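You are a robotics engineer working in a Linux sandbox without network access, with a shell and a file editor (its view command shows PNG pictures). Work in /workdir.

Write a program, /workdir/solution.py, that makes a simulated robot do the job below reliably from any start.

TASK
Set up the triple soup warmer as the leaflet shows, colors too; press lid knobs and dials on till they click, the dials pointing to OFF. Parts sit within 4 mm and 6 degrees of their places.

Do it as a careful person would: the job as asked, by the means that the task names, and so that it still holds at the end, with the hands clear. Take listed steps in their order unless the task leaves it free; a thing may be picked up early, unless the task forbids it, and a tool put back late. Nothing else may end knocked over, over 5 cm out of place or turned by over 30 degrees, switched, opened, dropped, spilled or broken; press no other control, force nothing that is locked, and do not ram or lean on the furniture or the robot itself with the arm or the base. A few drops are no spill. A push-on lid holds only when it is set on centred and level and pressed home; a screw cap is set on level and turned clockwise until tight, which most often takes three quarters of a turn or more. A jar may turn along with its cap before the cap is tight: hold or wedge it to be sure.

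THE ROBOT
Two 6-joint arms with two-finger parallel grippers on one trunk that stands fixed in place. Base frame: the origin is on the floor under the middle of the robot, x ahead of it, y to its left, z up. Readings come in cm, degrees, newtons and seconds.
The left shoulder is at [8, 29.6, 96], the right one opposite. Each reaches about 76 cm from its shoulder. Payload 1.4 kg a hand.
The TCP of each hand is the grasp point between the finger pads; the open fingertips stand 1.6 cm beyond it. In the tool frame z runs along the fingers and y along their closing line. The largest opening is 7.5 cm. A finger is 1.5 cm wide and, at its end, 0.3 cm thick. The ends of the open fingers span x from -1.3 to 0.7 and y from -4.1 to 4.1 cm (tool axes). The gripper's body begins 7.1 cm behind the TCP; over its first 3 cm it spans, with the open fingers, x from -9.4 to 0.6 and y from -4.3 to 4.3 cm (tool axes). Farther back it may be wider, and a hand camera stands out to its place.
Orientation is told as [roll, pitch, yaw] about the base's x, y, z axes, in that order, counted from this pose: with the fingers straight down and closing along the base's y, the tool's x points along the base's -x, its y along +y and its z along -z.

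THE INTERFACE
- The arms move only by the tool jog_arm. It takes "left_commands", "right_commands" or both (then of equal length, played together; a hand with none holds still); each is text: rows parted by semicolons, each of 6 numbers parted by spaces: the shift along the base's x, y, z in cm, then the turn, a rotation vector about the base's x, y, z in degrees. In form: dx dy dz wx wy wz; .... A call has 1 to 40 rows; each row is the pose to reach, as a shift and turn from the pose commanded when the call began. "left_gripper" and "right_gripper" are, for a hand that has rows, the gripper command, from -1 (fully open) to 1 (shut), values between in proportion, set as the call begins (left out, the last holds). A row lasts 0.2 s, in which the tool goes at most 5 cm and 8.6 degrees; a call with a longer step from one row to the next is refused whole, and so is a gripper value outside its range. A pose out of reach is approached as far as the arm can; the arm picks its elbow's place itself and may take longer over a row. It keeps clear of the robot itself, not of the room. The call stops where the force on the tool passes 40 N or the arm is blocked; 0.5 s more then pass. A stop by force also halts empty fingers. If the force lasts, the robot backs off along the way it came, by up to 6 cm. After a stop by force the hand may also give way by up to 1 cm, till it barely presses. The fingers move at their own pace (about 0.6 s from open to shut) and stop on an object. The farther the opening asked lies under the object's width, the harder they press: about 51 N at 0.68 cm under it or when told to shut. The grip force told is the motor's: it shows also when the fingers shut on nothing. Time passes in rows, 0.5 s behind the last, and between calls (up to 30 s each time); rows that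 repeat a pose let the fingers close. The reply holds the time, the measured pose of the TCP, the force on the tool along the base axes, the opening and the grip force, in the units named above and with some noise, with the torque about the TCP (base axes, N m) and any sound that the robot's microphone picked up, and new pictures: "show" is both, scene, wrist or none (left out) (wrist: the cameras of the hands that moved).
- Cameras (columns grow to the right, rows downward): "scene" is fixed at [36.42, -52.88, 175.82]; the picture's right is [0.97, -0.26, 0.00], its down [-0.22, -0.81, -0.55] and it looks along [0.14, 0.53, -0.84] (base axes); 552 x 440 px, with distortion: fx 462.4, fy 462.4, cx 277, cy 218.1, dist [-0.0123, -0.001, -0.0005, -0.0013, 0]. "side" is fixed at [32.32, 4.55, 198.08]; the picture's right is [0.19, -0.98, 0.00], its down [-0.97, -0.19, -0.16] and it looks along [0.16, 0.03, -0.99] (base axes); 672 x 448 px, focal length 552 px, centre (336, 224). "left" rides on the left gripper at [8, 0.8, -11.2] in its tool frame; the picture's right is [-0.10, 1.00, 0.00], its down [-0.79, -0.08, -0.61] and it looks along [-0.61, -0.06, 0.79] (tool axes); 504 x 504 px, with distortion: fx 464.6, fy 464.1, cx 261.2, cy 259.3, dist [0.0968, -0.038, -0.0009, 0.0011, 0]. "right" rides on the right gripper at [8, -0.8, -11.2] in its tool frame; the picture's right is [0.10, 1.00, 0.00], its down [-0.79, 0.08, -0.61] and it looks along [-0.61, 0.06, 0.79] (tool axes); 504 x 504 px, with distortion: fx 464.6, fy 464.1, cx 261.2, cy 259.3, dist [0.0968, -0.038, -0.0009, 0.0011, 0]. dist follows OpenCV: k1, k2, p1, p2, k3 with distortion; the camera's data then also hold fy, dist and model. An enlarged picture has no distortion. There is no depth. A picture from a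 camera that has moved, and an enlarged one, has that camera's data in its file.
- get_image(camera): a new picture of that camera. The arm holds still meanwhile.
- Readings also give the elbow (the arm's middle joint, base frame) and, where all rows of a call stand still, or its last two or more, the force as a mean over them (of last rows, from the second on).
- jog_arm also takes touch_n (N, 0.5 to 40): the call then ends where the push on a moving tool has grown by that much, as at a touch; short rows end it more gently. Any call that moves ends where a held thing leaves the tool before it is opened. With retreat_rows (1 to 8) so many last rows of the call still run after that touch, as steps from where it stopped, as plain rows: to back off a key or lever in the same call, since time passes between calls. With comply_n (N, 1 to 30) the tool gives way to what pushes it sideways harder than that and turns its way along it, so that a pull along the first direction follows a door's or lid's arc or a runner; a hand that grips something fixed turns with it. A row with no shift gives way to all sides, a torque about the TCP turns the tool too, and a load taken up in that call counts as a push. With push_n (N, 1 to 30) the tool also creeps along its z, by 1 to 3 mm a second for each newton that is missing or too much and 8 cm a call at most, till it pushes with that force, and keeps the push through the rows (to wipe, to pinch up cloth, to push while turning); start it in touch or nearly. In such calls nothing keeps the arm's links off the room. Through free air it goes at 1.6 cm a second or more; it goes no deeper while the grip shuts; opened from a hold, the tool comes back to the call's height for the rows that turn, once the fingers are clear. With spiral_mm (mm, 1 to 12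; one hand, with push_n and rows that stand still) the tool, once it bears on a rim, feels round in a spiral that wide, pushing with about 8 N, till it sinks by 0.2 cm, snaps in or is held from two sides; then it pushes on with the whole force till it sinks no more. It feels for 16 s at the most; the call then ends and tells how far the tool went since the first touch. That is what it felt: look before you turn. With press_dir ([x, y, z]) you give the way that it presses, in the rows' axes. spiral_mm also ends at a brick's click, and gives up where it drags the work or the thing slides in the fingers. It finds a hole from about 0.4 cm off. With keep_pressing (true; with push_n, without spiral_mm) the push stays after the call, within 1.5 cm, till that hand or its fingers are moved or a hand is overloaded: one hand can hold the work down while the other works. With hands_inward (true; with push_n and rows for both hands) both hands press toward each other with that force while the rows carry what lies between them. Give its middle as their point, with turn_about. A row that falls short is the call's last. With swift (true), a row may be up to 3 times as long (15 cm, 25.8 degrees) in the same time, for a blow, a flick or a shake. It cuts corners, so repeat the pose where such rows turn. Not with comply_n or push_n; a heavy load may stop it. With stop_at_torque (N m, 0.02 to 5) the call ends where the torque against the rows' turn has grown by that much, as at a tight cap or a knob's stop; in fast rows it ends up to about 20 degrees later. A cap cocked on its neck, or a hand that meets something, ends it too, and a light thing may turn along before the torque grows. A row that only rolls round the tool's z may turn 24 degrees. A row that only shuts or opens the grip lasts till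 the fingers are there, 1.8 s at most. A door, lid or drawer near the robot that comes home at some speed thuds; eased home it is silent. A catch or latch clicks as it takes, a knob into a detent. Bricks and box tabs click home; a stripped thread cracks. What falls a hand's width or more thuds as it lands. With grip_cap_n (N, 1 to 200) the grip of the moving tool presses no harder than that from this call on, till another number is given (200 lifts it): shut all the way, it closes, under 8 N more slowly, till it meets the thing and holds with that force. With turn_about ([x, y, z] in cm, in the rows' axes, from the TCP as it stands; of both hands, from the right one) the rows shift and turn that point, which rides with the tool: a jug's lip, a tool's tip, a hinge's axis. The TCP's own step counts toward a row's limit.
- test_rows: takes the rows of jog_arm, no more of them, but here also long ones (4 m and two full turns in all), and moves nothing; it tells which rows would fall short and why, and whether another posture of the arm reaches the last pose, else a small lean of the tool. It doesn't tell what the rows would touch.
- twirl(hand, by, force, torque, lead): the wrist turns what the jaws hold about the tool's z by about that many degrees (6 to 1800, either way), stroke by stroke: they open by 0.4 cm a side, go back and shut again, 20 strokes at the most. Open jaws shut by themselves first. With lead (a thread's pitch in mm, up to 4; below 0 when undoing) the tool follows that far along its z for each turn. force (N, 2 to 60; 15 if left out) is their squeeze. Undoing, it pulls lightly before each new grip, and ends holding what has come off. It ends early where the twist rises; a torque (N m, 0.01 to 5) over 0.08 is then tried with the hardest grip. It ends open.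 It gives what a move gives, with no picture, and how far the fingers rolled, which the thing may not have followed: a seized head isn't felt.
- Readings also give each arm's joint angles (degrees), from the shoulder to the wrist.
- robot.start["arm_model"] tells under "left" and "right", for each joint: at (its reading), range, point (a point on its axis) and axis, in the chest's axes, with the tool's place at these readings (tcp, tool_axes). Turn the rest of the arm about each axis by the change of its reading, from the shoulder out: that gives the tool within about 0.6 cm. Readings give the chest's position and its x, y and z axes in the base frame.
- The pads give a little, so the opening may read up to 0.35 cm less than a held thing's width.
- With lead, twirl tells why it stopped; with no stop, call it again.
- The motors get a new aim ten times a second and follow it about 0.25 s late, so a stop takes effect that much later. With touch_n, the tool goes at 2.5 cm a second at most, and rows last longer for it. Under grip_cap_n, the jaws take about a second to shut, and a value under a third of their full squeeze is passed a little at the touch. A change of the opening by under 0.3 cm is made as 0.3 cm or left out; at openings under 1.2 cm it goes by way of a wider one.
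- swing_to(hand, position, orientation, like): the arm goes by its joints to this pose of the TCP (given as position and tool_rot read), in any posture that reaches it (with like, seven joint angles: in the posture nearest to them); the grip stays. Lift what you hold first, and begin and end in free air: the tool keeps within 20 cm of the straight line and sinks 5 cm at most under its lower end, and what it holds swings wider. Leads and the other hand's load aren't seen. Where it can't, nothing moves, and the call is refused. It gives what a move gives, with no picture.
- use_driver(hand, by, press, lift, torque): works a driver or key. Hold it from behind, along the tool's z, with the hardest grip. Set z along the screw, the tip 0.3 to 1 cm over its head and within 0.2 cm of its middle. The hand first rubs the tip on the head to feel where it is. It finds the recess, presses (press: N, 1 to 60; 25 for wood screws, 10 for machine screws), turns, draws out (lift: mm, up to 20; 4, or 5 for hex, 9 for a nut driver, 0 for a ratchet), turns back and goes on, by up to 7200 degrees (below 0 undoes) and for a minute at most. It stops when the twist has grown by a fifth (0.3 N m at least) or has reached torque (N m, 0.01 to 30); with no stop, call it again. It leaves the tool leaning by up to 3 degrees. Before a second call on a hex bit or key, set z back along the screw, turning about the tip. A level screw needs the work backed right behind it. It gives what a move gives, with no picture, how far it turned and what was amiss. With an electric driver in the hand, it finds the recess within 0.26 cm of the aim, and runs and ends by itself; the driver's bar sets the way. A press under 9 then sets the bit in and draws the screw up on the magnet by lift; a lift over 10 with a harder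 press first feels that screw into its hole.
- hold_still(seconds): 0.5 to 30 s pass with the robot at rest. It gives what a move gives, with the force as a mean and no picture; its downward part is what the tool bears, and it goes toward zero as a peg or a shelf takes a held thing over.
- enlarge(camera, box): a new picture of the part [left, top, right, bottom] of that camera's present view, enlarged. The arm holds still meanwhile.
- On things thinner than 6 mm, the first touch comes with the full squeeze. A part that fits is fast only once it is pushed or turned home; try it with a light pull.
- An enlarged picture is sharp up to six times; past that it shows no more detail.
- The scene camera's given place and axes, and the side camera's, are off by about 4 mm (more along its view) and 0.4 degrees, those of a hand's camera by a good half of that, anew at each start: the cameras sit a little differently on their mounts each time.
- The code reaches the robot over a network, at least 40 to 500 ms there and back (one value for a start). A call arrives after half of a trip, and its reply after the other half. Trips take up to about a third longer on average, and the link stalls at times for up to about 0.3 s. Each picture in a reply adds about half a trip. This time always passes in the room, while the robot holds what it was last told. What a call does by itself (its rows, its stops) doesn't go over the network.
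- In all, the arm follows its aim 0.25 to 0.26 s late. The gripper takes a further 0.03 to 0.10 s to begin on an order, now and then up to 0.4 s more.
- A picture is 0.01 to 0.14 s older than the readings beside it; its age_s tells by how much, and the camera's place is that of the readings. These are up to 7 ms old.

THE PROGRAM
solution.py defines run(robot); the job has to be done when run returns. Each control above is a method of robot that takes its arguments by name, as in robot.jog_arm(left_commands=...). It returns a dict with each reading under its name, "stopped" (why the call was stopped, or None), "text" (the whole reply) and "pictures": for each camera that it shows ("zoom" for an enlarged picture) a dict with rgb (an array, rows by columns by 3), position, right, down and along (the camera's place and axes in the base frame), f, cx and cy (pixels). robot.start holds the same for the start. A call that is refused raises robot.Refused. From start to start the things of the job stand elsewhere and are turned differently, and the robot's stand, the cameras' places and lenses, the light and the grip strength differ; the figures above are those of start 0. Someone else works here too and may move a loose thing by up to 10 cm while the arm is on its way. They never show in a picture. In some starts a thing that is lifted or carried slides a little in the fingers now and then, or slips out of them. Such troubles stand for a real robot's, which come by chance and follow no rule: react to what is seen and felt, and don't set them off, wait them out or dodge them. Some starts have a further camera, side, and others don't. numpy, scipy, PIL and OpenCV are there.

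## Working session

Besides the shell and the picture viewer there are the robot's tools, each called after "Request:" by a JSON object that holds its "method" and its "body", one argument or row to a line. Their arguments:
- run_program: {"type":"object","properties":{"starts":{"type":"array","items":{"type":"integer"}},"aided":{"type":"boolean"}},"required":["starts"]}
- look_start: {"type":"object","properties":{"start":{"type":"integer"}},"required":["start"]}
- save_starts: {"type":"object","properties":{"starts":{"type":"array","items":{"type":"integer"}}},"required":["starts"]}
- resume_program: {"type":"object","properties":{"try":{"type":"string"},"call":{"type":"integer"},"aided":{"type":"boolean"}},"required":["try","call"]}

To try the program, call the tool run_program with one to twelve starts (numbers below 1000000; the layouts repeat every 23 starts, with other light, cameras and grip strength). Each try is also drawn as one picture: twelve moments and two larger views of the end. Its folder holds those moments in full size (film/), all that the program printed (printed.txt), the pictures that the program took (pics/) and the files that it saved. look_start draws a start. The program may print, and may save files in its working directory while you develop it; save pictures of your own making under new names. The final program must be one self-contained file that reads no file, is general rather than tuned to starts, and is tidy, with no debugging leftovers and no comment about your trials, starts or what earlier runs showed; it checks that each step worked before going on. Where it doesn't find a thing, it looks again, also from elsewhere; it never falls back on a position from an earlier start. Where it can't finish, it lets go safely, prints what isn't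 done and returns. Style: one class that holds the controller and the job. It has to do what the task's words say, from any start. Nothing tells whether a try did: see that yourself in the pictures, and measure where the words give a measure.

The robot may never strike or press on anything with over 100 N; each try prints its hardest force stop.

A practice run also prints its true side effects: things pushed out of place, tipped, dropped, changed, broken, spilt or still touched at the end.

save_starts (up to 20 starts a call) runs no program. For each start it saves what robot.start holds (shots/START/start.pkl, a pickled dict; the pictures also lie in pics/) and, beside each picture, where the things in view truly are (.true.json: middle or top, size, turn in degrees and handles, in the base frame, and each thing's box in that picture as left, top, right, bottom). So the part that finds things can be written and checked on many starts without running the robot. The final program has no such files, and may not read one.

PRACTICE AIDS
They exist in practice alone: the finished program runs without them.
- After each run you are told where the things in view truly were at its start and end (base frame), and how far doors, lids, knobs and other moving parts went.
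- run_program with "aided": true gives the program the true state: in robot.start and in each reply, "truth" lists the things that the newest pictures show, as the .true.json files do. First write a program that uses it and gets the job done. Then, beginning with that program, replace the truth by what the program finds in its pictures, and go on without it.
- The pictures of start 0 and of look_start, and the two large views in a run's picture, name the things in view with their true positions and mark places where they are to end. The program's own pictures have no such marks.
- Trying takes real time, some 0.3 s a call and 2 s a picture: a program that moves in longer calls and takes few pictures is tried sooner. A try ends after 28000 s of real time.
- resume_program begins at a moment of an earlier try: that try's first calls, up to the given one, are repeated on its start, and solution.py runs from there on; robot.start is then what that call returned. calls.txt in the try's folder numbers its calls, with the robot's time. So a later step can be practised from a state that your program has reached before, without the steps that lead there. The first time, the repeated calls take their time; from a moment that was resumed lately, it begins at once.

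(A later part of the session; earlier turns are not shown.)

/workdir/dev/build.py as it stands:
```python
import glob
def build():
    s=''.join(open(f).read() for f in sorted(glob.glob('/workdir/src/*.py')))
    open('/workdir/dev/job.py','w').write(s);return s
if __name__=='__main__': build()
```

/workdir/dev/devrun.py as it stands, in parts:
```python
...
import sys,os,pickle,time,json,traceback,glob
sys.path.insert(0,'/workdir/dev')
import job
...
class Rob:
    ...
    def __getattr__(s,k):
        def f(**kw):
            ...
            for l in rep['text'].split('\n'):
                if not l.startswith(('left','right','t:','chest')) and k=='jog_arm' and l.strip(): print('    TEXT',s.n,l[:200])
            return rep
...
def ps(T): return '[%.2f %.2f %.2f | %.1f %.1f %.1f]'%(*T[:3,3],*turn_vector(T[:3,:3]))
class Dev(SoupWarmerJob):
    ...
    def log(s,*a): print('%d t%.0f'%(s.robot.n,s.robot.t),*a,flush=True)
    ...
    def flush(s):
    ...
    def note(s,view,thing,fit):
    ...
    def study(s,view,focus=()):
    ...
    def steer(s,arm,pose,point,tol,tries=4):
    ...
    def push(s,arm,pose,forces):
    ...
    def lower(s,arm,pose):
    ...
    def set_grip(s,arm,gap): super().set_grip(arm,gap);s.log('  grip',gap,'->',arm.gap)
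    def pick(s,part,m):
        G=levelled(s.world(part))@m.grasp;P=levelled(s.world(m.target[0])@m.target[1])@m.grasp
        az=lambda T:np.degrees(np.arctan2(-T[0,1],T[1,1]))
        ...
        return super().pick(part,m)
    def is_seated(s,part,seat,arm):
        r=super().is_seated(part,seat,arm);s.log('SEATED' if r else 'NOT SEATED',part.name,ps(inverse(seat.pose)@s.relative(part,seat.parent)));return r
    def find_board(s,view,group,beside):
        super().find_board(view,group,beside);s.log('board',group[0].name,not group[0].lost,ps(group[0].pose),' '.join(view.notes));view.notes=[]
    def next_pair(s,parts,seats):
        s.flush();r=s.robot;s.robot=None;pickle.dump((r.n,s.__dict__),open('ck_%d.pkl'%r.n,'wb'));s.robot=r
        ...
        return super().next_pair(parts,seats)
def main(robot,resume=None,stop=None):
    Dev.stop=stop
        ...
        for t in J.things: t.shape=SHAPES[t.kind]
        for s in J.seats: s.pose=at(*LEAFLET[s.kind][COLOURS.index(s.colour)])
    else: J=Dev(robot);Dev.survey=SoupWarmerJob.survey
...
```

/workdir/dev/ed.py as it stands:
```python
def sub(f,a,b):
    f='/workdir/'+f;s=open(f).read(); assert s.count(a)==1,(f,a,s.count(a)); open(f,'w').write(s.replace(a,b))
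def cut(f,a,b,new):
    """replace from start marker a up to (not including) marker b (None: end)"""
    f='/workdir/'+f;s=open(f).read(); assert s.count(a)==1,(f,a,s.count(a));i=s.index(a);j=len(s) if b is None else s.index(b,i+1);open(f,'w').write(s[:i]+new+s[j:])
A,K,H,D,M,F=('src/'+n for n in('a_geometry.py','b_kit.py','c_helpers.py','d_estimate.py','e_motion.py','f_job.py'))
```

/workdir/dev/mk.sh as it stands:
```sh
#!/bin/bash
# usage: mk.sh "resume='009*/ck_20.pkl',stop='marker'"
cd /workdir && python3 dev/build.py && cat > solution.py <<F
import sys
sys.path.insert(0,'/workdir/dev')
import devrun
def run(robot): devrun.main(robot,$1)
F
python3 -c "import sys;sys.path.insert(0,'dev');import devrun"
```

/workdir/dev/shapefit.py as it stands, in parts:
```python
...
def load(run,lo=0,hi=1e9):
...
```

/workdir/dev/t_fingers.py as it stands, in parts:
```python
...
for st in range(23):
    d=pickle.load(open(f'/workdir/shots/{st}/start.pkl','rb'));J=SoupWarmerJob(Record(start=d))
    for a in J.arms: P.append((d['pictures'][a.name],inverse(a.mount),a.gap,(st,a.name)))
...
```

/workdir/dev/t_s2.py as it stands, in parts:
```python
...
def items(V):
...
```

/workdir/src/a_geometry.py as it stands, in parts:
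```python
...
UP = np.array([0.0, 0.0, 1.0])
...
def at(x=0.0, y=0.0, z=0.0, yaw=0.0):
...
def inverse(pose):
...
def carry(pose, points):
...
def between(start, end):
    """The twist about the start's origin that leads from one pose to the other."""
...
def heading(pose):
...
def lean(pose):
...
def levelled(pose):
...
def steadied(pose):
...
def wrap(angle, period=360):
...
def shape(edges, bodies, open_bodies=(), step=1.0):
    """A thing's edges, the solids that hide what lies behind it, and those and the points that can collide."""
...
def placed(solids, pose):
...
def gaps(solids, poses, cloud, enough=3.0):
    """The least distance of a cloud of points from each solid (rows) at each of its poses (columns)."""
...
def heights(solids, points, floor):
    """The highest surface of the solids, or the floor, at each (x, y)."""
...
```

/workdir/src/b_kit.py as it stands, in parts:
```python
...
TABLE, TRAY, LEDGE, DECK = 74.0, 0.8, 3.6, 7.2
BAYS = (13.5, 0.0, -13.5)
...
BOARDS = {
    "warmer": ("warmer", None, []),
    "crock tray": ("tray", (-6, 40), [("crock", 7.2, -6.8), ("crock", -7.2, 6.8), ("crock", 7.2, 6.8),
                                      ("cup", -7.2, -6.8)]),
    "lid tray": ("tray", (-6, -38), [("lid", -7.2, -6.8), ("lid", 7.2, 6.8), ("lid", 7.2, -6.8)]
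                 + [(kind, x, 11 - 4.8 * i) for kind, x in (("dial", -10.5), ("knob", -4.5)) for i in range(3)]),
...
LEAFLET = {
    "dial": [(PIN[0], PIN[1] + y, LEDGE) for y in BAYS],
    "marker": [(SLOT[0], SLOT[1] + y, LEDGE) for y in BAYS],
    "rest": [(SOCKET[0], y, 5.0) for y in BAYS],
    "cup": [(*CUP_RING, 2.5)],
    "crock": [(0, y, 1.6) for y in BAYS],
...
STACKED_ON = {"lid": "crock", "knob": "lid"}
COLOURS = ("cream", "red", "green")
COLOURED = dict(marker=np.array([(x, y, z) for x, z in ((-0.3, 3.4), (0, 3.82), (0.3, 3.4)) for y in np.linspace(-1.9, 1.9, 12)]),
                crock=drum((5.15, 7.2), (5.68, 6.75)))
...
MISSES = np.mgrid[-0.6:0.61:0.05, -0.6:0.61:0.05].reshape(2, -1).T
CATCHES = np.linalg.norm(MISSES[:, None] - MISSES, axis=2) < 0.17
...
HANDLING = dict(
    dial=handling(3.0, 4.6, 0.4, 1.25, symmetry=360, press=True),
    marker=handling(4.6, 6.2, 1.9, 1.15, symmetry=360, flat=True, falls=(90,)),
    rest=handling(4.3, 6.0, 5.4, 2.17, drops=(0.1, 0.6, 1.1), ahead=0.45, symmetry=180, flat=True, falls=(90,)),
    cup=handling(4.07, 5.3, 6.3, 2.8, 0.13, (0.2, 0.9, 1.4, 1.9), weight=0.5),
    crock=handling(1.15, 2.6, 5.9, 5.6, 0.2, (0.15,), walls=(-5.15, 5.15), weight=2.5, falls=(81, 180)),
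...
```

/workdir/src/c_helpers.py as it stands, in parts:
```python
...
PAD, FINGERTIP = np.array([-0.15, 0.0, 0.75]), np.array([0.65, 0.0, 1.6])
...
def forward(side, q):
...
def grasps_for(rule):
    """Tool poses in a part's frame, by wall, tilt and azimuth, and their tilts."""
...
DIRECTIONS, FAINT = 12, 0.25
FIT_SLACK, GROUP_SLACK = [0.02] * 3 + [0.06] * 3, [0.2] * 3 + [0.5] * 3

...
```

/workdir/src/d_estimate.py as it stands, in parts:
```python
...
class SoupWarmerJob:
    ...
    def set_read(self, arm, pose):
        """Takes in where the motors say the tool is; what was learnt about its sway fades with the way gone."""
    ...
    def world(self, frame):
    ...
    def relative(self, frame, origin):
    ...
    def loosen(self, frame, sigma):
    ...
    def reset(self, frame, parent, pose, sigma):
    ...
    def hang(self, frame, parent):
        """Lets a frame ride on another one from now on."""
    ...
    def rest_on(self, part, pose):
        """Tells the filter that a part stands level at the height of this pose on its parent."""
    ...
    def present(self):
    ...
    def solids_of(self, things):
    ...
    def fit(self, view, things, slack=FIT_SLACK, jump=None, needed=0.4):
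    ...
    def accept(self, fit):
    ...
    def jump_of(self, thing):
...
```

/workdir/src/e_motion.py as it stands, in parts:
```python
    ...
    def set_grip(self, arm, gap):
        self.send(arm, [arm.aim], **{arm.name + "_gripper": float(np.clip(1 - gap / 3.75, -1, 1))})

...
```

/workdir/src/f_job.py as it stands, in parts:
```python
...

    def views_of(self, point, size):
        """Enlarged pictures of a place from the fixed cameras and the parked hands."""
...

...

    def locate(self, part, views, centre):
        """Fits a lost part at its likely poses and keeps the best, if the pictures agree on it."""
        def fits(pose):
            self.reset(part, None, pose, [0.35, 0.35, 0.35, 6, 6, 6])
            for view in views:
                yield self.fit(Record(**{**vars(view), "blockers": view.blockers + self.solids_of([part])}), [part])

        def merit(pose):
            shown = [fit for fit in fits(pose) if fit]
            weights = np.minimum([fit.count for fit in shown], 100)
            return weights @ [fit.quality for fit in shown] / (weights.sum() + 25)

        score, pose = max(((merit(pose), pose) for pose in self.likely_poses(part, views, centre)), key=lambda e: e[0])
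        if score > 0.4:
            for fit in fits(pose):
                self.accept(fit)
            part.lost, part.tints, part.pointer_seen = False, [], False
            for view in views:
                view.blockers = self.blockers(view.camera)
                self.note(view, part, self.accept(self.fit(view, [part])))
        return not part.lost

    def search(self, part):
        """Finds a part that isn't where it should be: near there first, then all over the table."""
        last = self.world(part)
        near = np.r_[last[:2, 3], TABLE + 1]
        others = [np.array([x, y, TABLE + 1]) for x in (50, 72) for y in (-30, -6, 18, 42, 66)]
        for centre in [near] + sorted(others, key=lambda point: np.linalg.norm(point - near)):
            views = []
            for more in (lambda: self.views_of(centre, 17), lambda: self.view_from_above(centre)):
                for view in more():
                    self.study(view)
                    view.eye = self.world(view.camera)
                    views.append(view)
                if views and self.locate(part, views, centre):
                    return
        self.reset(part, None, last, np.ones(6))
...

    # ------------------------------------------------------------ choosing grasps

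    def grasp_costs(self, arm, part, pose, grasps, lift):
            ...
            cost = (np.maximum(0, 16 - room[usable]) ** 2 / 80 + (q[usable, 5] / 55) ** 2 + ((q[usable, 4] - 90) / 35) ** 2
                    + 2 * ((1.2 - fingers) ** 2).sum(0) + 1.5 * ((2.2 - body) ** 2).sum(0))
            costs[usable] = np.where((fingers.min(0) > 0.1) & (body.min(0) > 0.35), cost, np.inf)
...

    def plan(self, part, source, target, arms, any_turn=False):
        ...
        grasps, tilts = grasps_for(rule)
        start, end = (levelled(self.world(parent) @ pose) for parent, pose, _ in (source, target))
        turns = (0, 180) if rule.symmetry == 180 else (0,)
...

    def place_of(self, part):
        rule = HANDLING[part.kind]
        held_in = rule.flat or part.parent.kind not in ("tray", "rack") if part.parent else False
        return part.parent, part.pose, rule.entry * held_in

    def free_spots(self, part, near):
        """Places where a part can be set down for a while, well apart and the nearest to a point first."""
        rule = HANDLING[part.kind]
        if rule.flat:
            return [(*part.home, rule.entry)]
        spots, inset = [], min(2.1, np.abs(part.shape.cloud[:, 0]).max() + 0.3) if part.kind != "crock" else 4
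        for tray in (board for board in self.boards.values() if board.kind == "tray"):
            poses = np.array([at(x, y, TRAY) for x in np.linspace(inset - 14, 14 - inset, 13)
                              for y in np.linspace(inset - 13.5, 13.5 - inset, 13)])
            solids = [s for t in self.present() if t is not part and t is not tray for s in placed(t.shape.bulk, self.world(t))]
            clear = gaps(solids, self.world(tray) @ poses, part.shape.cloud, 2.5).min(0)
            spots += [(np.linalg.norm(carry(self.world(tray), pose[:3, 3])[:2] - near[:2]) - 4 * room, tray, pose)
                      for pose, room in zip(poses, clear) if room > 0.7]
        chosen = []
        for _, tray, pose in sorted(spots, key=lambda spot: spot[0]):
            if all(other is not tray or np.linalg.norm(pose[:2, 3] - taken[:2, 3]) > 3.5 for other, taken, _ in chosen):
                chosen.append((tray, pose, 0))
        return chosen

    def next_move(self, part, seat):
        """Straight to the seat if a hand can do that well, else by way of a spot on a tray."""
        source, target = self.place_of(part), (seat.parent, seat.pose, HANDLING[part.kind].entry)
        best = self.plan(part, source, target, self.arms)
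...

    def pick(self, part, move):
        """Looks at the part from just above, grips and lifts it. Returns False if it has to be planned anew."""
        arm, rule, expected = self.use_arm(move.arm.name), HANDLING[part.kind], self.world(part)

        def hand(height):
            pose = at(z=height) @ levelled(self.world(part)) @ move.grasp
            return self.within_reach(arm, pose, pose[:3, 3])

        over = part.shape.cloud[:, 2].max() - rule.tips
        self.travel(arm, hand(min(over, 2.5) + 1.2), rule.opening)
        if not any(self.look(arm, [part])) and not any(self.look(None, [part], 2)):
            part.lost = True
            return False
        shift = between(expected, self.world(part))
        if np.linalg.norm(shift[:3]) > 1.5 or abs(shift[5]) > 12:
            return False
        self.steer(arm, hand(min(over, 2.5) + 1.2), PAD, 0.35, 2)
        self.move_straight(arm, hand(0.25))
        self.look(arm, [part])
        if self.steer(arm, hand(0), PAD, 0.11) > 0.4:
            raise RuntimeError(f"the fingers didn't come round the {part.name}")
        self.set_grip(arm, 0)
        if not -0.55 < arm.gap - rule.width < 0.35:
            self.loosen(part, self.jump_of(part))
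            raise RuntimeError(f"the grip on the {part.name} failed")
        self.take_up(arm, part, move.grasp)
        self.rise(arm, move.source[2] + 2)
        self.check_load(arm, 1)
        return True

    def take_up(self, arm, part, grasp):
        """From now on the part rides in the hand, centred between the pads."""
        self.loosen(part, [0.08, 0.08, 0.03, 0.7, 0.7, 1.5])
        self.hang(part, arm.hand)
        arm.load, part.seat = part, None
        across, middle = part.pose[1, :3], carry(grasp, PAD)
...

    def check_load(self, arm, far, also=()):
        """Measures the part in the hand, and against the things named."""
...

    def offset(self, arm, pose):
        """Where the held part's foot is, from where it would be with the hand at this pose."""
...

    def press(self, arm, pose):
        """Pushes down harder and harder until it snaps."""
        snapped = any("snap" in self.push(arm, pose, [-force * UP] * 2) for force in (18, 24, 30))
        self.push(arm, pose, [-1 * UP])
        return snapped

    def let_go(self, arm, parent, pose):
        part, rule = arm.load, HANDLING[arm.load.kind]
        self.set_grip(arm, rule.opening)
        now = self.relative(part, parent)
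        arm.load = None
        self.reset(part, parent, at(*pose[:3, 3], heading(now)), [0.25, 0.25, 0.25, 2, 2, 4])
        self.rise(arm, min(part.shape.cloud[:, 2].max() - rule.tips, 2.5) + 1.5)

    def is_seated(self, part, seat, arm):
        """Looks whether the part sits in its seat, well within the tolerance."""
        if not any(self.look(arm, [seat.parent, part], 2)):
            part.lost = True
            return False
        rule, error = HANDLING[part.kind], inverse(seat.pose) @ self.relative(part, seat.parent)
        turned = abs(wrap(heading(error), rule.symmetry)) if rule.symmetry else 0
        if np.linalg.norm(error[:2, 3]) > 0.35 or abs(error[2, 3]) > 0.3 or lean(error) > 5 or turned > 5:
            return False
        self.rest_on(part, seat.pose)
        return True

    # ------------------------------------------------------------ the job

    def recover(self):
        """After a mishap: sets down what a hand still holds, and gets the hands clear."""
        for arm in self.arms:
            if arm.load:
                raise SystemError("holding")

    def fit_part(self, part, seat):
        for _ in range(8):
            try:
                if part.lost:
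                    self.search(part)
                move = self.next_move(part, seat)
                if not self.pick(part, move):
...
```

```bash
cd /workdir; python3 - <<'E'
import sys;sys.path.insert(0,'dev')
from ed import *
cut(F,"    def locate(self, part, views, centre):","    # ------------------------------------------------------------ choosing grasps",'''    def locate(self, part, views, centre):
        """Fits a lost part at its likely poses and keeps the best, if the pictures agree on it."""
        def with_part(view):
            return Record(**{**vars(view), "blockers": view.blockers + self.solids_of([part])})

        def merit(pose):
            self.reset(part, None, pose, SEARCH_SLACK)
            fits = [fit for view in views if (fit := self.fit(with_part(view), [part]))]
            weights = np.minimum([fit.count for fit in fits], 100)
            return weights @ [fit.quality for fit in fits] / (weights.sum() + 25)

        score, pose = max(((merit(pose), pose) for pose in self.likely_poses(part, views, centre)), key=lambda e: e[0])
        if score > 0.4:
            self.reset(part, None, pose, SEARCH_SLACK)
            part.lost, part.tints, part.pointer_seen = False, [], False
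            for view in views * 2:
                self.note(with_part(view), part, self.accept(self.fit(with_part(view), [part])))
        return not part.lost

    def search(self, part):
        """Finds a part that isn't where it should be: near there first, then all over the table."""
        last = self.world(part)
        near = np.r_[last[:2, 3], TABLE + 1]
        others = [np.array([x, y, TABLE + 1]) for x in (50, 72) for y in (-30, -6, 18, 42, 66)]
        for centre in [near] + sorted(others, key=lambda point: np.linalg.norm(point - near)):
            views = {}
            for more in (self.views_of, self.view_from_above):
                for view in more(centre):
                    self.study(view)
                    views[view.camera.name] = view
                if views and self.locate(part, list(views.values()), centre):
                    return
        self.reset(part, None, last, np.ones(6))
        raise RuntimeError(f"I can't find the {part.name}")

''')
sub(F,"def views_of(self, point, size):","def views_of(self, point, size=17):")
sub(H,"FIT_SLACK, GROUP_SLACK = [0.02] * 3 + [0.06] * 3, [0.2] * 3 + [0.5] * 3","FIT_SLACK, GROUP_SLACK, SEARCH_SLACK = ([shift] * 3 + [swing] * 3 for shift, swing in ((0.02, 0.06), (0.2, 0.5), (0.35, 6)))")
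sub(F,"+ 2 * ((1.2 - fingers) ** 2).sum(0)","+ (np.maximum(0, 60 - q[usable, 2]) / 25) ** 2 + 2 * ((1.2 - fingers) ** 2).sum(0)")
sub(F,"start, end = (levelled(self.world(parent) @ pose)","start, end = (steadied(self.world(parent) @ pose)")
cut(F,"    def place_of(self, part):","    def next_move(",'''    def place_of(self, part):
        loose = part.parent is None or part.parent.kind == "tray"
        return part.parent, part.pose, 0 if loose else HANDLING[part.kind].entry

    def free_spots(self, part, near):
        """Places where a part can be set down for a while, well apart and the nearest to a point first."""
        rule = HANDLING[part.kind]
        if rule.flat:
            return [(*part.home, rule.entry)]
        foot = part.shape.cloud[part.shape.cloud[:, 2] < 0.1, 0].max() + 0.4
        spots, half = [], np.array([14, 13.5])
        grid = np.mgrid[-1:1:15j, -1:1:15j].reshape(2, -1).T * (half - min(foot, 2.1))
        poses = np.array([at(x, y, TRAY) for x, y in grid[(half - np.abs(grid)).max(1) > foot - 0.01]])
        for tray in (board for board in self.boards.values() if board.kind == "tray"):
            solids = [s for t in self.present() if t is not part and t is not tray for s in placed(t.shape.bulk, self.world(t))]
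            clear = gaps(solids, self.world(tray) @ poses, part.shape.cloud, 2.5).min(0)
            spots += [(np.linalg.norm(carry(self.world(tray), pose[:3, 3])[:2] - near[:2]) - 4 * room, tray, pose)
                      for pose, room in zip(poses, clear) if room > 0.7]
        chosen = []
        for _, tray, pose in sorted(spots, key=lambda spot: spot[0]):
            if all(other is not tray or np.linalg.norm(pose[:2, 3] - taken[:2, 3]) > 3.5 for other, taken, _ in chosen):
                chosen.append((tray, pose, 0))
        return chosen

''')
cut(F,"    def pick(self, part, move):","    def take_up(",'''    def pick(self, part, move):
        """Looks at the part from just above, grips and lifts it."""
        arm, rule, expected = move.arm, HANDLING[part.kind], self.world(part)

        def hand(height):
            pose = at(z=height) @ steadied(self.world(part)) @ move.grasp
            return self.within_reach(arm, pose, pose[:3, 3])

        def check(far):
            results = self.look(arm, [part], far, lambda: True)
            part.lost = not any(results) and (far or results != [None])
            shift = between(expected, self.world(part))
            if part.lost or np.linalg.norm(shift[:3]) > 1.5 or abs(shift[5]) > 12 and rule.symmetry:
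                raise RuntimeError(f"the {part.name} isn't where it was")

        over = min(part.shape.cloud[:, 2].max() - rule.tips, 2.5) + 1.2
        self.make_room_for(arm)
        self.travel(arm, hand(over), rule.opening)
        check(2)
        self.steer(arm, hand(over), PAD, 0.35, 2)
        self.move_straight(arm, hand(0.25))
        check(2)
        if self.steer(arm, hand(0), PAD, 1.15 * rule.play) > 0.4:
            raise RuntimeError(f"the fingers didn't come round the {part.name}")
        self.set_grip(arm, 0)
        if not -0.55 < arm.gap - rule.width < 0.35:
            self.set_grip(arm, rule.opening)
            self.loosen(part, self.jump_of(part))
            raise RuntimeError(f"the grip on the {part.name} failed")
        self.take_up(arm, part, move.grasp)
        self.rise(arm, move.source[2] + 2)
        self.check_load(arm, arm.hand, 0.2)

''')
sub(F,"arm.load, part.seat = part, None","arm.load = part")
cut(F,"    def check_load(","    def offset(",'''    def check_load(self, arm, against, accuracy):
        """Measures the held part, which may have slid a little, against another frame."""
        self.loosen(arm.load, self.jump_of(arm.load) * 0.06 ** 2)
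        if not self.measure(arm, arm.load, against, accuracy):
            self.loosen(arm.load, self.jump_of(arm.load))
            if not self.measure(arm, arm.load, against, accuracy):
                raise RuntimeError(f"I can't make out the {arm.load.name} in the hand")

    def place(self, arm, target, drop, press=False):
        """Carries the held part over its place, lines it up, and sets it in or presses it home."""
        part, rule, (parent, pose, depth) = arm.load, HANDLING[arm.load.kind], target

        def hand(height):
            goal = at(z=height) @ levelled(self.world(parent) @ pose)
            return self.within_reach(arm, goal @ inverse(part.pose), goal[:3, 3])

        self.travel(arm, hand(depth + 2.2))
        self.check_load(arm, parent, 0.08)
        if press and rule.symmetry and not part.pointer_seen:
            raise RuntimeError(f"I can't see where the {part.name} points")
        chances, drop = np.exp(-(MISSES ** 2).sum(1) / (2 * 0.22 ** 2)), 0.3 if press else drop
        for attempt in range(10):
            shift = at(*MISSES[np.argmax(CATCHES @ chances)] * (attempt > 0))
            self.move_straight(arm, shift @ hand(depth + 0.8))
            self.check_load(arm, parent, rule.play * (0.5 if depth else 2))
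            self.steer(arm, shift @ hand(depth + 0.45), part.pose[:3, 3], rule.play if depth else 0.25, 5)
            stages = [depth - 0.6, drop] if depth - 0.6 > drop + 0.4 else [drop]
            if all(self.lower(arm, shift @ hand(height)) for height in stages):
                if not press or self.press(arm, shift @ hand(0)):
                    return self.let_go(arm, parent, pose)
            miss = self.offset(arm, hand(0))[:2]
            chances *= 1 - 0.85 * np.exp(-((MISSES - miss) ** 2).sum(1) / (2 * 0.16 ** 2))
        raise RuntimeError(f"the {part.name} doesn't go in")

''')
cut(F,"    def press(self, arm, pose):",None,'''    def press(self, arm, pose):
        """Pushes down harder and harder. Returns whether it snapped."""
        before = self.snaps
        for force in (11, 14, 18, 24, 30):
            if self.snaps == before:
                self.push(arm, pose, [-force * UP] * 2)
        self.push(arm, pose, [-1 * UP])
        return self.snaps > before

    def let_go(self, arm, parent, pose):
        part, rule = arm.load, HANDLING[arm.load.kind]
        self.set_grip(arm, rule.opening)
        now = self.relative(part, parent)
        arm.load = None
        self.reset(part, parent, at(*pose[:3, 3], heading(now)), [0.25, 0.25, 0.25, 2, 2, 4])
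        self.rise(arm, min(part.shape.cloud[:, 2].max() - rule.tips, 2.5) + 1.5)
        part.lost = not self.measure(arm, part, parent, 0.09)

    def sits_in(self, part, seat):
        """Whether a part is in a seat, well within the tolerance."""
        rule, error = HANDLING[part.kind], inverse(seat.pose) @ self.relative(part, seat.parent)
        turned = abs(wrap(heading(error), rule.symmetry)) if rule.symmetry else 0
        return not part.lost and np.linalg.norm(error[:3, 3]) < 0.38 and lean(error) < 5 and turned < 5

    def set_down(self, arm):
        """Lowers the held part onto whatever lies below it, and lets go."""
        part = arm.load
        cloud = carry(self.world(part), part.shape.cloud)
        below = heights(self.solids_of(t for t in self.present() if t is not part), cloud[:, :2], TABLE)
        self.move_straight(arm, at(z=(below - cloud[:, 2]).max()) @ self.world(arm.hand), 0.4, free=False)
        self.set_grip(arm, HANDLING[part.kind].opening)
        self.hang(part, None)
        arm.load, part.lost = None, True

    def recover(self, move):
        """After a mishap: puts back what the hand still holds, and gets it clear."""
        arm = move.arm
        for step in (lambda: self.rise(arm, 3),
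                     lambda: arm.load and self.place(arm, move.source, 0.1),
                     lambda: arm.load and (self.set_down(arm), self.rise(arm, 4))):
            self.attempt(step)

    # ------------------------------------------------------------ the job

    def attempt(self, action, *arguments):
        """Runs a step and returns whether it went through."""
        try:
            action(*arguments)
        except (RuntimeError, self.robot.Refused) as mishap:
            print(mishap)
            return False
        return True

    def name_colours(self, parts):
        """Of three parts the reddest is red, the greenest green and the other cream."""
        for part in parts:
            if not part.tints:
                self.look(None, [part], 3)
        if not all(part.tints for part in parts):
            raise RuntimeError(f"I couldn't see the colour of each {parts[0].kind}")
        for colour, part in zip(("green", "cream", "red"), sorted(parts, key=lambda p: np.median(p.tints))):
            part.colour, part.name = colour, f"{colour} {part.kind}"

    def next_pair(self, parts, seats):
        """Shares the seats out among the parts, and returns the pair that is easiest now."""
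        costs = np.full((len(parts), len(seats)), 1e4)
        for i, part in enumerate(parts):
            for j, seat in enumerate(seats):
                if part.kind not in COLOURED or part.colour == seat.colour:
                    costs[i, j] = min(self.plan(part, self.place_of(part), seat.place, self.arms).cost, 30)
        i, j = min(zip(*linear_sum_assignment(costs)), key=lambda pair: costs[pair] + 10 * parts[pair[0]].tries)
        return parts[i], seats[j]

    def carry_out(self, part, seat, move):
        self.pick(part, move)
        self.place(move.arm, move.target, move.drop, move.final and HANDLING[part.kind].press)
        if move.final and (self.sits_in(part, seat) or HANDLING[part.kind].press):
            part.lost, part.seat, seat.part = False, seat, part
        if not part.lost and (part.seat or not move.final):
            self.rest_on(part, move.target[1])

    def advance(self, parts, seats):
        """One move toward filling these seats, or the search for a part that has gone astray."""
        part = next((part for part in parts if part.lost), None)
        if part:
            part.tries += 1 if self.attempt(self.search, part) else MOST_TRIES // 2
            return
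        if parts[0].kind in COLOURED:
            self.name_colours([thing for thing in self.things if thing.kind == parts[0].kind])
        part, seat = self.next_pair(parts, seats)
        part.tries += 1
        move = self.next_move(part, seat)
        if not self.attempt(self.carry_out, part, seat, move):
            self.recover(move)
        elif not move.final:
            part.tries -= 0.9

    def do_step(self, kind):
        """One step of the leaflet."""
        if not any(seat.kind == kind for seat in self.seats):
            below = [seat.part for seat in self.seats if seat.kind == STACKED_ON.get(kind)] or [self.boards["warmer"]] * 3
            self.seats += [Record(kind=kind, parent=parent, pose=at(*spot), colour=colour, part=None,
                                  place=(parent, at(*spot), HANDLING[kind].entry))
                           for parent, spot, colour in zip(below, LEAFLET[kind], COLOURS)]
        for _ in range(3 * MOST_TRIES):
            seats = [s for s in self.seats if s.kind == kind and s.parent and not s.part]
            parts = [p for p in self.things if p.kind == kind and not p.seat and p.tries < MOST_TRIES]
            if seats and parts:
                self.attempt(self.advance, parts, seats)

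    def review(self):
        """With the hands clear, looks at every part again and takes those that have left their seats off the list."""
        for y in BAYS:
            seats = [s for s in self.seats if s.part and abs(self.relative(s.part, self.boards["warmer"])[1, 3] - y) < 6.9]
            views = self.views_of(carry(self.world(self.boards["warmer"]), (-1, y, 8)), 13)
            results = [self.study(view, [seat.part for seat in seats]) for view in views]
            for seat, seen in zip(seats, zip(*results)):
                part = seat.part
                part.lost = not any(seen) and sum(result is not None for result in seen) > 1
                if not self.sits_in(part, seat):
                    print(f"the {part.name} is off its place")
                    part.seat, seat.part, part.tries = None, None, MOST_TRIES * HANDLING[part.kind].press

    def run(self):
        if self.attempt(self.survey):
            for _ in range(2):
                for kind in LEAFLET:
                    self.do_step(kind)
                self.attempt(self.review)
                if all(seat.part for seat in self.seats):
                    break
        self.attempt(self.park, *self.arms)
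        undone = [f"the {side} {kind}" for kind, spots in LEAFLET.items() for side, colour, _ in zip(SIDES, COLOURS, spots)
                  if not any(seat.kind == kind and seat.colour == colour and seat.part for seat in self.seats)]
        print("Not done: " + ", ".join(undone) if undone else "The warmer is set up.")


def run(robot):
    SoupWarmerJob(robot).run()
''')
sub(K,'COLOURS = ("cream", "red", "green")','SIDES, COLOURS = ("left", "middle", "right"), ("cream", "red", "green")\nMOST_TRIES = 8')
sub(F,"source, target = self.place_of(part), (seat.parent, seat.pose, HANDLING[part.kind].entry)","source, target = self.place_of(part), seat.place")
sub('dev/devrun.py',"""    def is_seated(s,part,seat,arm):
        r=super().is_seated(part,seat,arm);s.log(""","""    def locate(s,part,views,centre):
        r=super().locate(part,views,centre);s.log('LOCATE',part.name,r,centre,len(views),ps(s.world(part)));return r
    def attempt(s,*a):
        r=super().attempt(*a)
        if not r: s.log('MISHAP in',a[0].__name__)
        return r
    def sits_in(s,part,seat):
        r=super().sits_in(part,seat);s.log(""")
sub('dev/devrun.py',"G=levelled(s.world(part))@m.grasp","G=steadied(s.world(part))@m.grasp")
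cut('dev/devrun.py',"    def next_pair(s,parts,seats):","def main(",'''    def advance(s,parts,seats):
        s.flush();r=s.robot;s.robot=None;pickle.dump((r.n,s.__dict__),open('ck_%d.pkl'%r.n,'wb'));s.robot=r
        s.log('CHECKPOINT',parts[0].kind,'real %.0f cpu %.0f'%(r.real,time.process_time()),time.strftime('%H:%M:%S'))
        if Dev.stop==parts[0].kind: raise SystemError('stop')
        return super().advance(parts,seats)
''')
sub('dev/devrun.py',"for s in J.seats: s.pose=at(*LEAFLET[s.kind][COLOURS.index(s.colour)])","for s in J.seats: s.pose=at(*LEAFLET[s.kind][COLOURS.index(s.colour)]);s.place=(s.parent,s.pose,HANDLING[s.kind].entry)")
sub('dev/devrun.py',"if not l.startswith(('left','right','t:','chest'))","if not l.startswith(('left','right','t:','chest','stops so'))")
E
dev/mk.sh ""
cat > dev/t_plan.py <<'E'
"""Kinematic dry run of the whole plan on the saved layouts."""
import sys,pickle,json,time,glob;sys.path.insert(0,'/workdir/dev')
import build;build.build()
from dbg import *
def truth(st):
    T={}
    for f in sorted(glob.glob(f'/workdir/shots/{st}/pics/*.true.json')):
        for t in json.load(open(f))['things']: T[t['name'],tuple(t['centre'])]=t
    return list(T.values())
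class Sim(SoupWarmerJob):
    rows=0;quiet=False
    def send(s,arm,aims,may_stop=False,**o):
        s.rows+=len(aims);arm.aim=aims[-1];s.set_read(arm,forward(arm.side,s.goal if s.goal is not None else arm.q));s.goal=None
        g=o.get(arm.name+'_gripper')
        if g is not None:
            arm.gap=(1-g)*3.75 if g<1 else s.width
            for f,side in zip(arm.fingers,(1,-1)): f.pose=at(y=side*arm.gap/2)
    def glide(s,arm,legs,*a,**o):
        s.goal=legs[-1][-1] if len(legs) else arm.q;super().glide(arm,legs,*a,**o);arm.slack=np.zeros(6)
    def look(s,*a,**k): return [True]
    def press(s,*a): return True
    def review(s): pass
    def name_colours(s,p): pass
    def pick(s,part,m):
        s.width=HANDLING[part.kind].width;G=steadied(s.world(part))@m.grasp;az=lambda T:np.degrees(np.arctan2(-T[0,1],T[1,1]));P=s.world(m.target[0])@m.target[1]@m.grasp
        s.out.append('%s%s%s%.0f/%.0f'%(part.kind[:2],'' if m.final else '*',m.arm.name[0].upper(),np.degrees(np.arccos(-G[2,2])),m.cost)+('' if m.drop<.25 else 'd%.1f'%m.drop));super().pick(part,m)
    def survey(s): s.park(*s.arms)
def make(st,cls=Sim,seed=0):
    d=pickle.load(open(f'/workdir/shots/{st}/start.pkl','rb'));J=cls(Record(start=d,Refused=KeyError));J.goal=None;J.out=[];T=truth(st);rng=np.random.default_rng(st+100*seed)
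    for a in J.arms: a.flange.learnt=rng.normal(size=6)*[.3,.5,.8,2.5,1,3]+[0,1,0,0,0,0];J.set_read(a,a.read)
    J.cov*=0
    get=lambda w:[t for t in T if w in t['name']]
    P=lambda t,z:at(*t['centre'][:2],z,t['yaw']+90)
    for name,(kind,beside,parts) in BOARDS.items():
        if name=='warmer': pose=P(get('warmer')[0],74)@at(.32)
        elif name=='crock tray': pose=P(get('cup')[0],74)@at(7.2,6.8)
        elif name=='rack':
            m=get('marker');pose=at(*np.mean([t['centre'][:2] for t in m],0),74,m[0]['yaw']+90)@at(0,10.5)
        else:
            m=get('crock lid');pose=at(*np.mean([t['centre'][:2] for t in m],0),74,m[0]['yaw']+90)@at(-2.4,6.8/3)
        b=J.add_thing(name,kind,None,pose);b.lost=False;J.boards[name]=b
        for k,x,y in parts:
            p=J.add_thing(k,k,b,at(x,y,TRAY,rng.uniform(-70,70) if k=='dial' else 0));p.lost=False;p.home=b,p.pose;p.pointer_seen=True
            if k in COLOURED:
                t=min([t for t in get(k) if 'lid' not in t['name']],key=lambda t:np.linalg.norm(t['centre'][:2]-J.world(p)[:2,3]));n=t['name']
                p.colour='cream' if 'cream' in n or 'potato' in n else 'red' if 'red' in n or 'chili' in n else 'green'
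    return J
if __name__=='__main__':
    for st in eval(sys.argv[1]):
        t0=time.time()
        try: J=make(st,seed=int(sys.argv[2]) if len(sys.argv)>2 else 0)
        except Exception as e: print(st,'setup',repr(e));continue
        J.run();print(st,' '.join(J.out),'rows',J.rows,'%.0fs'%(time.time()-t0),flush=True)
E
timeout 550 python3 dev/t_plan.py "range(3)"
```

```text
Traceback (most recent call last):
  File "/workdir/dev/t_plan.py", line 53, in <module>
    J.run();print(st,' '.join(J.out),'rows',J.rows,'%.0fs'%(time.time()-t0),flush=True)
    ~~~~~^^
  File "/workdir/dev/job.py", line 1580, in run
    self.do_step(kind)
    ~~~~~~~~~~~~^^^^^^
  File "/workdir/dev/job.py", line 1561, in do_step
    self.attempt(self.advance, parts, seats)
    ~~~~~~~~~~~~^^^^^^^^^^^^^^^^^^^^^^^^^^^^
  File "/workdir/dev/job.py", line 1500, in attempt
    action(*arguments)
    ~~~~~~^^^^^^^^^^^^
  File "/workdir/dev/job.py", line 1545, in advance
    if not self.attempt(self.carry_out, part, seat, move):
           ~~~~~~~~~~~~^^^^^^^^^^^^^^^^^^^^^^^^^^^^^^^^^^
  File "/workdir/dev/job.py", line 1500, in attempt
    action(*arguments)
    ~~~~~~^^^^^^^^^^^^
  File "/workdir/dev/job.py", line 1528, in carry_out
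    self.place(move.arm, move.target, move.drop, move.final and HANDLING[part.kind].press)
    ~~~~~~~~~~^^^^^^^^^^^^^^^^^^^^^^^^^^^^^^^^^^^^^^^^^^^^^^^^^^^^^^^^^^^^^^^^^^^^^^^^^^^^
  File "/workdir/dev/job.py", line 1430, in place
    self.steer(arm, shift @ hand(depth + 0.45), part.pose[:3, 3], rule.play if depth else 0.25, 5)
    ~~~~~~~~~~^^^^^^^^^^^^^^^^^^^^^^^^^^^^^^^^^^^^^^^^^^^^^^^^^^^^^^^^^^^^^^^^^^^^^^^^^^^^^^^^^^^^
  File "/workdir/dev/job.py", line 1066, in steer
    self.glide(arm, [np.clip(arm.q + step, *(JOINT_RANGE + [[-1], [1]]))])
    ~~~~~~~~~~^^^^^^^^^^^^^^^^^^^^^^^^^^^^^^^^^^^^^^^^^^^^^^^^^^^^^^^^^^^^
  File "/workdir/dev/t_plan.py", line 19, in glide
    s.goal=legs[-1][-1] if len(legs) else arm.q;super().glide(arm,legs,*a,**o);arm.slack=np.zeros(6)
                                                ~~~~~~~~~~~~~^^^^^^^^^^^^^^^^^
  File "/workdir/dev/job.py", line 1030, in glide
    self.send(arm, aims + aims[-1:], **options)
    ~~~~~~~~~^^^^^^^^^^^^^^^^^^^^^^^^^^^^^^^^^^
  File "/workdir/dev/t_plan.py", line 13, in send
    s.rows+=len(aims);arm.aim=aims[-1];s.set_read(arm,forward(arm.side,s.goal if s.goal is not None else arm.q));s.goal=None
                                                      ~~~~~~~^^^^^^^^^^^^^^^^^^^^^^^^^^^^^^^^^^^^^^^^^^^^^^^^^^
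  File "/workdir/dev/job.py", line 431, in forward
    wrist = Rotation.from_euler("YXZ", [q[1:4].sum() - 180, side * (q[4] - 90), side * q[5]], degrees=True)
                                        ~^^^^^
IndexError: invalid index to scalar variable.
```

```bash
cd /workdir; sed -i 's/s.goal=legs\[-1\]\[-1\] if/s.goal=np.atleast_2d(legs[-1])[-1] if/' dev/t_plan.py; export OMP_NUM_THREADS=1 OPENBLAS_NUM_THREADS=1; (timeout 560 python3 dev/t_plan.py "range(0,23,2)" > /tmp/p0.txt 2>&1 &  sleep 2; timeout 560 python3 dev/t_plan.py "range(1,23,2)" > /tmp/p1.txt 2>&1; wait); cat /tmp/p0.txt /tmp/p1.txt | uniq -c | cut -c5-260
```

```text
  8 no hand can take the rest to its place
  1 Not done: the right rest
  1 0 diL32/3 diR29/4 diR50/6 maL17/1 maL23/1 maL38/2 reL50/2 reL53/2 cuL59/5d0.9 crL35/2 crL35/2 crL47/2 liL59/4 li*R35/0 li*R29/0 liL35/0 liL56/3 knL35/1 knL41/1 knL50/2 rows 1943 42s
  8 no hand can take the rest to its place
  1 Not done: the right rest, the left knob
  1 2 diL32/3 diR32/3 diL44/3 maL20/1 maL23/1 maL38/2 reL47/2 reL53/2 cuL59/4d0.9 crL32/2 crL38/2 crL50/3 liL59/4 liR53/2 li*R35/0 li*R32/0 li*R32/0 li*R32/0 li*R32/0 li*R32/0 li*R32/0 li*R32/0 li*R32/0 li*R32/0 li*R32/0 li*R32/0 li*R32/0 li*R32/0 li*R32/0
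  8 no hand can take the rest to its place
  1 Not done: the right rest, the left knob
  1 4 diL26/3 diR32/5 diR47/6 maL11/2 maL26/2 maL29/3 reL50/2 reL53/3 cuL59/6d0.9 crL35/2 crL50/3 crL59/3 liL59/3 liR53/2 li*R32/0 li*R29/0 li*R29/0 li*R29/0 li*R29/0 li*R29/0 li*R29/0 li*R29/0 li*R29/0 li*R29/0 li*R29/0 li*R29/0 li*R29/0 li*R29/0 li*R29/0
  8 no hand can take the rest to its place
  1 Not done: the right rest, the left knob
  1 6 diL38/3 diR32/3 diL29/6 maL23/1 maL14/1 maL38/2 reL53/3 reL50/3 cuL59/5d0.9 crL35/2 crL41/2 crL50/3 liL59/3 liR53/2 li*R35/0 li*R29/0 li*R29/0 li*R29/0 li*R29/0 li*R29/0 li*R29/0 li*R29/0 li*R29/0 li*R29/0 li*R29/0 li*R29/0 li*R29/0 li*R29/0 li*R29/0
  8 no hand can take the rest to its place
  1 Not done: the right rest, the left knob
  1 8 diL26/3 diL32/3 diR29/4 maL38/2 maL14/1 maL23/2 reL47/2 reL53/3 cuL59/6d0.9 crL35/2 crL41/2 crL53/3 liL59/3 liR53/2 li*R35/0 li*R32/0 li*R32/0 li*R32/0 li*R32/0 li*R32/0 li*R32/0 li*R32/0 li*R32/0 li*R32/0 li*R32/0 li*R32/0 li*R32/0 li*R32/0 li*R32/0
  8 no hand can take the rest to its place
  1 Not done: the right rest
  1 10 diL29/4 diR32/4 diR50/5 maL11/2 maL23/1 maL38/2 reL47/2 reL53/2 cuL59/4d0.9 crL32/2 crL35/2 crL50/3 liL59/4 li*R38/0 li*R32/0 liL32/0 liL59/2 knL38/1 knL44/1 knL50/2 rows 1953 43s
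  8 no hand can take the rest to its place
  1 Not done: the right rest, the middle knob
  1 12 diL26/2 diL32/3 diR32/3 maL38/2 maL20/1 maL20/1 reL50/3 reL53/3 cuL59/4d0.9 crL35/2 crL35/2 crL50/3 liL59/3 liR53/2 li*R35/0 li*R29/0 li*R29/0 li*R20/0 li*R20/0 li*R20/0 li*R20/0 li*R20/0 li*R20/0 li*R20/0 li*R20/0 li*R20/0 li*R20/0 li*R20/0 li*R20/
  8 no hand can take the rest to its place
  1 Not done: the right rest, the middle knob
  1 1 diL26/3 diR32/3 diL41/4 maL20/1 maL23/1 maL38/2 reL47/2 reL50/3 cuL59/4d0.9 crL35/2 crL38/2 crL47/2 liL59/3 liR53/2 li*R35/0 li*R29/0 li*R29/0 li*R20/0 li*R20/0 li*R20/0 li*R20/0 li*R20/0 li*R20/0 li*R20/0 li*R20/0 li*R20/0 li*R20/0 li*R20/0 li*R20/0
  1 Not done: the middle knob
  1 3 diL26/3 diR35/4 diL35/4 maL20/1 maL23/1 maL38/2 reL50/2 reL50/2 reL62/6d0.6 cuL59/4d0.9 crL32/2 crL35/2 crL53/3 liL59/4 liL59/9 li*R29/0 li*R32/0 li*R32/0 li*R32/0 li*R32/0 li*R32/0 li*R32/0 li*R32/0 li*R32/0 li*R32/0 li*R32/0 li*R32/0 li*R32/0 li*R3
  8 no hand can take the rest to its place
  1 Not done: the right rest
  1 5 diL26/3 diR29/4 diL32/8 maL20/1 maL23/1 maL29/2 reL47/2 reL50/3 cuL59/4d0.9 crL32/2 crL38/2 crL50/2 liL56/2 li*R35/0 li*R29/0 liL44/1 liL56/3 knL35/1 knL41/1 knL47/2 rows 1954 41s
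  8 no hand can take the rest to its place
  1 Not done: the right rest
  1 7 diL26/3 diR32/3 diL32/4 maL20/1 maL23/1 maL35/2 reL50/3 reL53/3 cuL59/4d0.9 crL35/2 crL44/2 crL53/3 liL59/3 li*R35/0 li*R32/0 liL38/1 liL56/2 knL38/1 knL41/1 knL50/2 rows 1909 40s
  8 no hand can take the rest to its place
  1 Not done: the right rest, the middle knob
  1 9 diL26/3 diR35/5 diL32/6 maL20/1 maL23/2 maL38/2 reL47/2 reL53/3 cuL59/5d0.9 crL35/2 crL38/2 crL53/3 liL59/3 liR56/2 li*R35/0 li*R29/0 li*R29/0 li*R29/0 li*R29/0 li*R29/0 li*R29/0 li*R29/0 li*R29/0 li*R29/0 li*R29/0 li*R29/0 li*R29/0 li*R29/0 li*R29/0
  8 no hand can take the rest to its place
  1 Not done: the right rest
  1 11 diL41/3 diR29/3 diL32/3 maL14/1 maL23/2 maL38/2 reL47/2 reL53/2 cuL59/5d0.9 crL35/2 crL38/2 crL56/3 liL59/4 li*R35/0 li*R32/0 liL35/0 liL56/3 knL35/1 knL41/1 knL50/2 rows 1940 41s
  8 no hand can take the rest to its place
  1 Not done: the right rest
  1 13 diL26/3 diL35/4 diR29/4 maL38/2 maL20/1 maL23/1 reL50/2 reL53/2 cuL59/5d0.9 crL35/2 crL38/2 crL50/2 liL59/3 li*R35/0 li*R32/0 liL41/1 liL56/3 knL35/1 knL41/1 knL50/2 rows 1963 42s
  8 no hand can take the rest to its place
  1 Not done: the right rest
  1 15 diL26/3 diR29/4 diL44/3 maL20/1 maL23/1 maL38/2 reL50/2 reL53/2 cuL59/4d0.9 crL35/2 crL35/2 crL47/2 liL59/3 li*R35/0 li*R29/0 liL35/0 liL56/3 knL35/1 knL41/1 knL50/2 rows 1940 44s
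```

```bash
cd /workdir; cat > /tmp/a.py <<'E'
import sys;sys.path.insert(0,'dev')
from t_plan import *
W=[]
for st in range(23):
    try: J=make(st)
    except Exception as e: print(st,e);continue
    W.append([*J.boards['warmer'].pose[:2,3],heading(J.boards['warmer'].pose),*J.boards['lid tray'].pose[:2,3],heading(J.boards['lid tray'].pose)])
W=np.array(W);print(W.min(0),W.max(0));print(W[:,:3].T)
J=make(0);part=[t for t in J.things if t.kind=='rest'][0];rule=HANDLING['rest'];g,tilts=grasps_for(rule)
for arm in J.arms:
  arm.flange.learnt[:]=[0,1,0,0,0,0]
  pose=J.world(J.boards['warmer'])@at(*LEAFLET['rest'][2])
  S=J.obstacles(arm,part)
  for j,t in enumerate(tilts[:,0]):
    if t<50: continue
    for drop in (.1,1.1):
        h=at(z=drop)@pose@g[0,j,0];q=J.joints(arm,h);q2=J.joints(arm,at(z=3.67-drop)@h)
        print(arm.name,t,drop,q,q2,'fingers %.2f body %.2f'%(gaps(S,h[None],J.finger_cloud(6)).min(),gaps(S,h[None],arm.cloud).min()))
print(J.robot.start['arm_model']['left'] )
E
python3 /tmp/a.py | cut -c1-900
```

```text
[ 64.52  16.9   -3.    56.05 -20.    -4.  ] [ 65.12  19.5    3.    57.98 -19.62   0.  ]
[[64.62 64.62 64.72 64.82 65.12 64.62 65.12 65.12 65.02 65.12 64.62 64.62 64.82 64.62 64.62 64.62 64.62 64.62 64.62 64.62 64.62 64.52 65.02]
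 [18.   18.   18.41 19.5  17.81 18.   17.59 18.79 17.31 18.92 18.   18.   18.18 18.   18.   18.   18.32 18.   18.   18.   18.28 16.9  17.3 ]
 [ 0.    0.    1.    0.    2.    0.   -1.   -2.    1.    3.    0.    0.   -3.    0.    0.    0.    3.    0.    0.    0.   -3.    0.    0.  ]]
left 50.0 0.1 [ 24.62  79.39  13.76  38.56 108.61  16.41] [ 24.62  75.74  13.76  42.21 108.61  16.41] fingers 3.00 body 3.00
left 50.0 1.1 [ 24.62  78.36  13.76  39.59 108.61  16.41] [ 24.62  75.74  13.76  42.21 108.61  16.41] fingers 3.00 body 3.00
left 53.0 0.1 [ 24.91  80.15  13.76  34.81 109.65  15.61] [ 24.91  76.41  13.76  38.55 109.65  15.61] fingers 3.00 body 3.00
left 53.0 1.1 [ 24.91  79.09  13.76  35.87 109.65  15.61] [ 24.91  76.41  13.76  38.55 109.65  15.61] fingers 3.00 body 3.00
left 56.0 0.1 [ 25.19  81.    13.76  30.94 110.66  14.74] [ 25.19  77.18  13.76  34.76 110.66  14.74] fingers 3.00 body 3.00
left 56.0 1.1 [ 25.19  79.92  13.76  32.02 110.66  14.74] [ 25.19  77.18  13.76  34.76 110.66  14.74] fingers 3.00 body 3.00
left 59.0 0.1 [ 25.47  78.35  21.14  23.16 111.63  13.78] [ 25.47  78.06  13.76  30.83 111.63  13.78] fingers 3.00 body 2.40
left 59.0 1.1 [ 25.47  80.86  13.76  28.03 111.63  13.78] [ 25.47  78.06  13.76  30.83 111.63  13.78] fingers 3.00 body 3.00
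left 62.0 0.1 [ 25.74  71.92  36.48  11.16 112.55  12.75] [ 25.74  71.12  29.96  18.48 112.55  12.75] fingers 3.00 body 1.58
left 62.0 1.1 [ 25.74  71.44  35.15  12.96 112.55  12.75] [ 25.74  71.12  29.96  18.48 112.55  12.75] fingers 3.00 body 2.58
left 65.0 0.1 [ 26.    69.14  44.54   2.74 113.41  11.65] [ 26.    66.93  40.74   8.75 113.41  11.65] fingers 3.00 body 0.88
left 65.0 1.1 [ 26.    68.38  43.74   4.29 113.41  11.65] [ 26.    66.93  40.74   8.75 113.41  11.65] fingers 3.00 body 1.77
left 68.0 0.1 [ 26.25  67.53  50.43  -4.71 114.21  10.46] [ 26.25  64.64  47.86   0.75 114.21  10.46] fingers 3.00 body 0.25
left 68.0 1.1 [ 26.25  66.61  49.91  -3.28 114.21  10.46] [ 26.25  64.64  47.86   0.75 114.21  10.46] fingers 3.00 body 0.96
right 50.0 0.1 [ 31.79  79.94  13.76  39.93 113.8   21.72] [ 31.79  76.55  13.76  43.32 113.8   21.72] fingers 3.00 body 3.00
right 50.0 1.1 [ 31.79  78.98  13.76  40.89 113.8   21.72] [ 31.79  76.55  13.76  43.32 113.8   21.72] fingers 3.00 body 3.00
right 53.0 0.1 [ 32.14  80.64  13.76  36.27 115.14  20.71] [ 32.14  77.18  13.76  39.72 115.14  20.71] fingers 3.00 body 3.00
right 53.0 1.1 [ 32.14  79.66  13.76  37.24 115.14  20.71] [ 32.14  77.18  13.76  39.72 115.14  20.71] fingers 3.00 body 3.00
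right 56.0 0.1 [ 32.47  81.43  13.76  32.45 116.43  19.59] [ 32.47  77.91  13.76  35.98 116.43  19.59] fingers 3.00 body 3.00
right 56.0 1.1 [ 32.47  80.44  13.76  33.44 116.43  19.59] [ 32.47  77.91  13.76  35.98 116.43  19.59] fingers 3.00 body 3.00
right 59.0 0.1 [ 32.8   82.32  13.76  28.48 117.67  18.36] [ 32.8   78.72  13.76  32.07 117.67  18.36] fingers 3.00 body 2.53
right 59.0 1.1 [ 32.8   81.31  13.76  29.49 117.67  18.36] [ 32.8   78.72  13.76  32.07 117.67  18.36] fingers 3.00 body 3.00
right 62.0 0.1 [ 33.12  83.3   13.76  24.35 118.84  17.03] [ 33.12  79.64  13.76  28.01 118.84  17.03] fingers 3.00 body 1.71
right 62.0 1.1 [ 33.12  82.26  13.76  25.38 118.84  17.03] [ 33.12  79.64  13.76  28.01 118.84  17.03] fingers 3.00 body 2.71
right 65.0 0.1 [ 33.42  84.37  13.76  20.06 119.94  15.58] [ 33.42  80.64  13.76  23.79 119.94  15.58] fingers 3.00 body 0.92
right 65.0 1.1 [ 33.42  83.32  13.76  21.11 119.94  15.58] [ 33.42  80.64  13.76  23.79 119.94  15.58] fingers 3.00 body 1.90
right 68.0 0.1 [ 33.71  85.53  13.76  15.61 120.97  14.03] [ 33.71  81.74  13.76  19.4  120.97  14.03] fingers 3.00 body 0.24
right 68.0 1.1 [ 33.71  84.47  13.76  16.68 120.97  14.03] [ 33.71  81.74  13.76  19.4  120.97  14.03] fingers 3.00 body 1.09
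{'at': [11.74, 7.72, 0.0, 87.56, 84.36, 90.44, 11.53], 'range': [[-148.0, 173.0], [-88.0, 118.0], [0.0, 0.0], [2.0, 175.0], [-88.0, 88.0], [2.0, 178.0], [-118.0, 118.0]], 'point': [[6.0, 30.0, -4.09], [7.96, 29.59, 0.0], [7.96, 29.59, 0.0], [11.43, 28.87, 26.16], [35.86, 23.79, 29.88], [39.77, 22.98, 22.51], [35.93, 23.81, 18.95]], 'axis': [[0.0, 0.0, -1.0], [0.2035, 0.9791, 0.0], [0.0, 0.0, 0.0], [0.2035, 0.9791, 0.0], [0.2035, 0.9791, 0.0], [0.979, -0.2035, 0.0062], [-0.0077, -0.0062, 1.0]], 'slides': [False, False, False, False, False, False, False], 'tcp': [31.63, 23.9, 5.82], 'tool_axes': [[-1.0, 0.0038, -0.0076], [0.0037, 1.0, 0.0062], [0.0077, 0.0062, -1.0]]}
```

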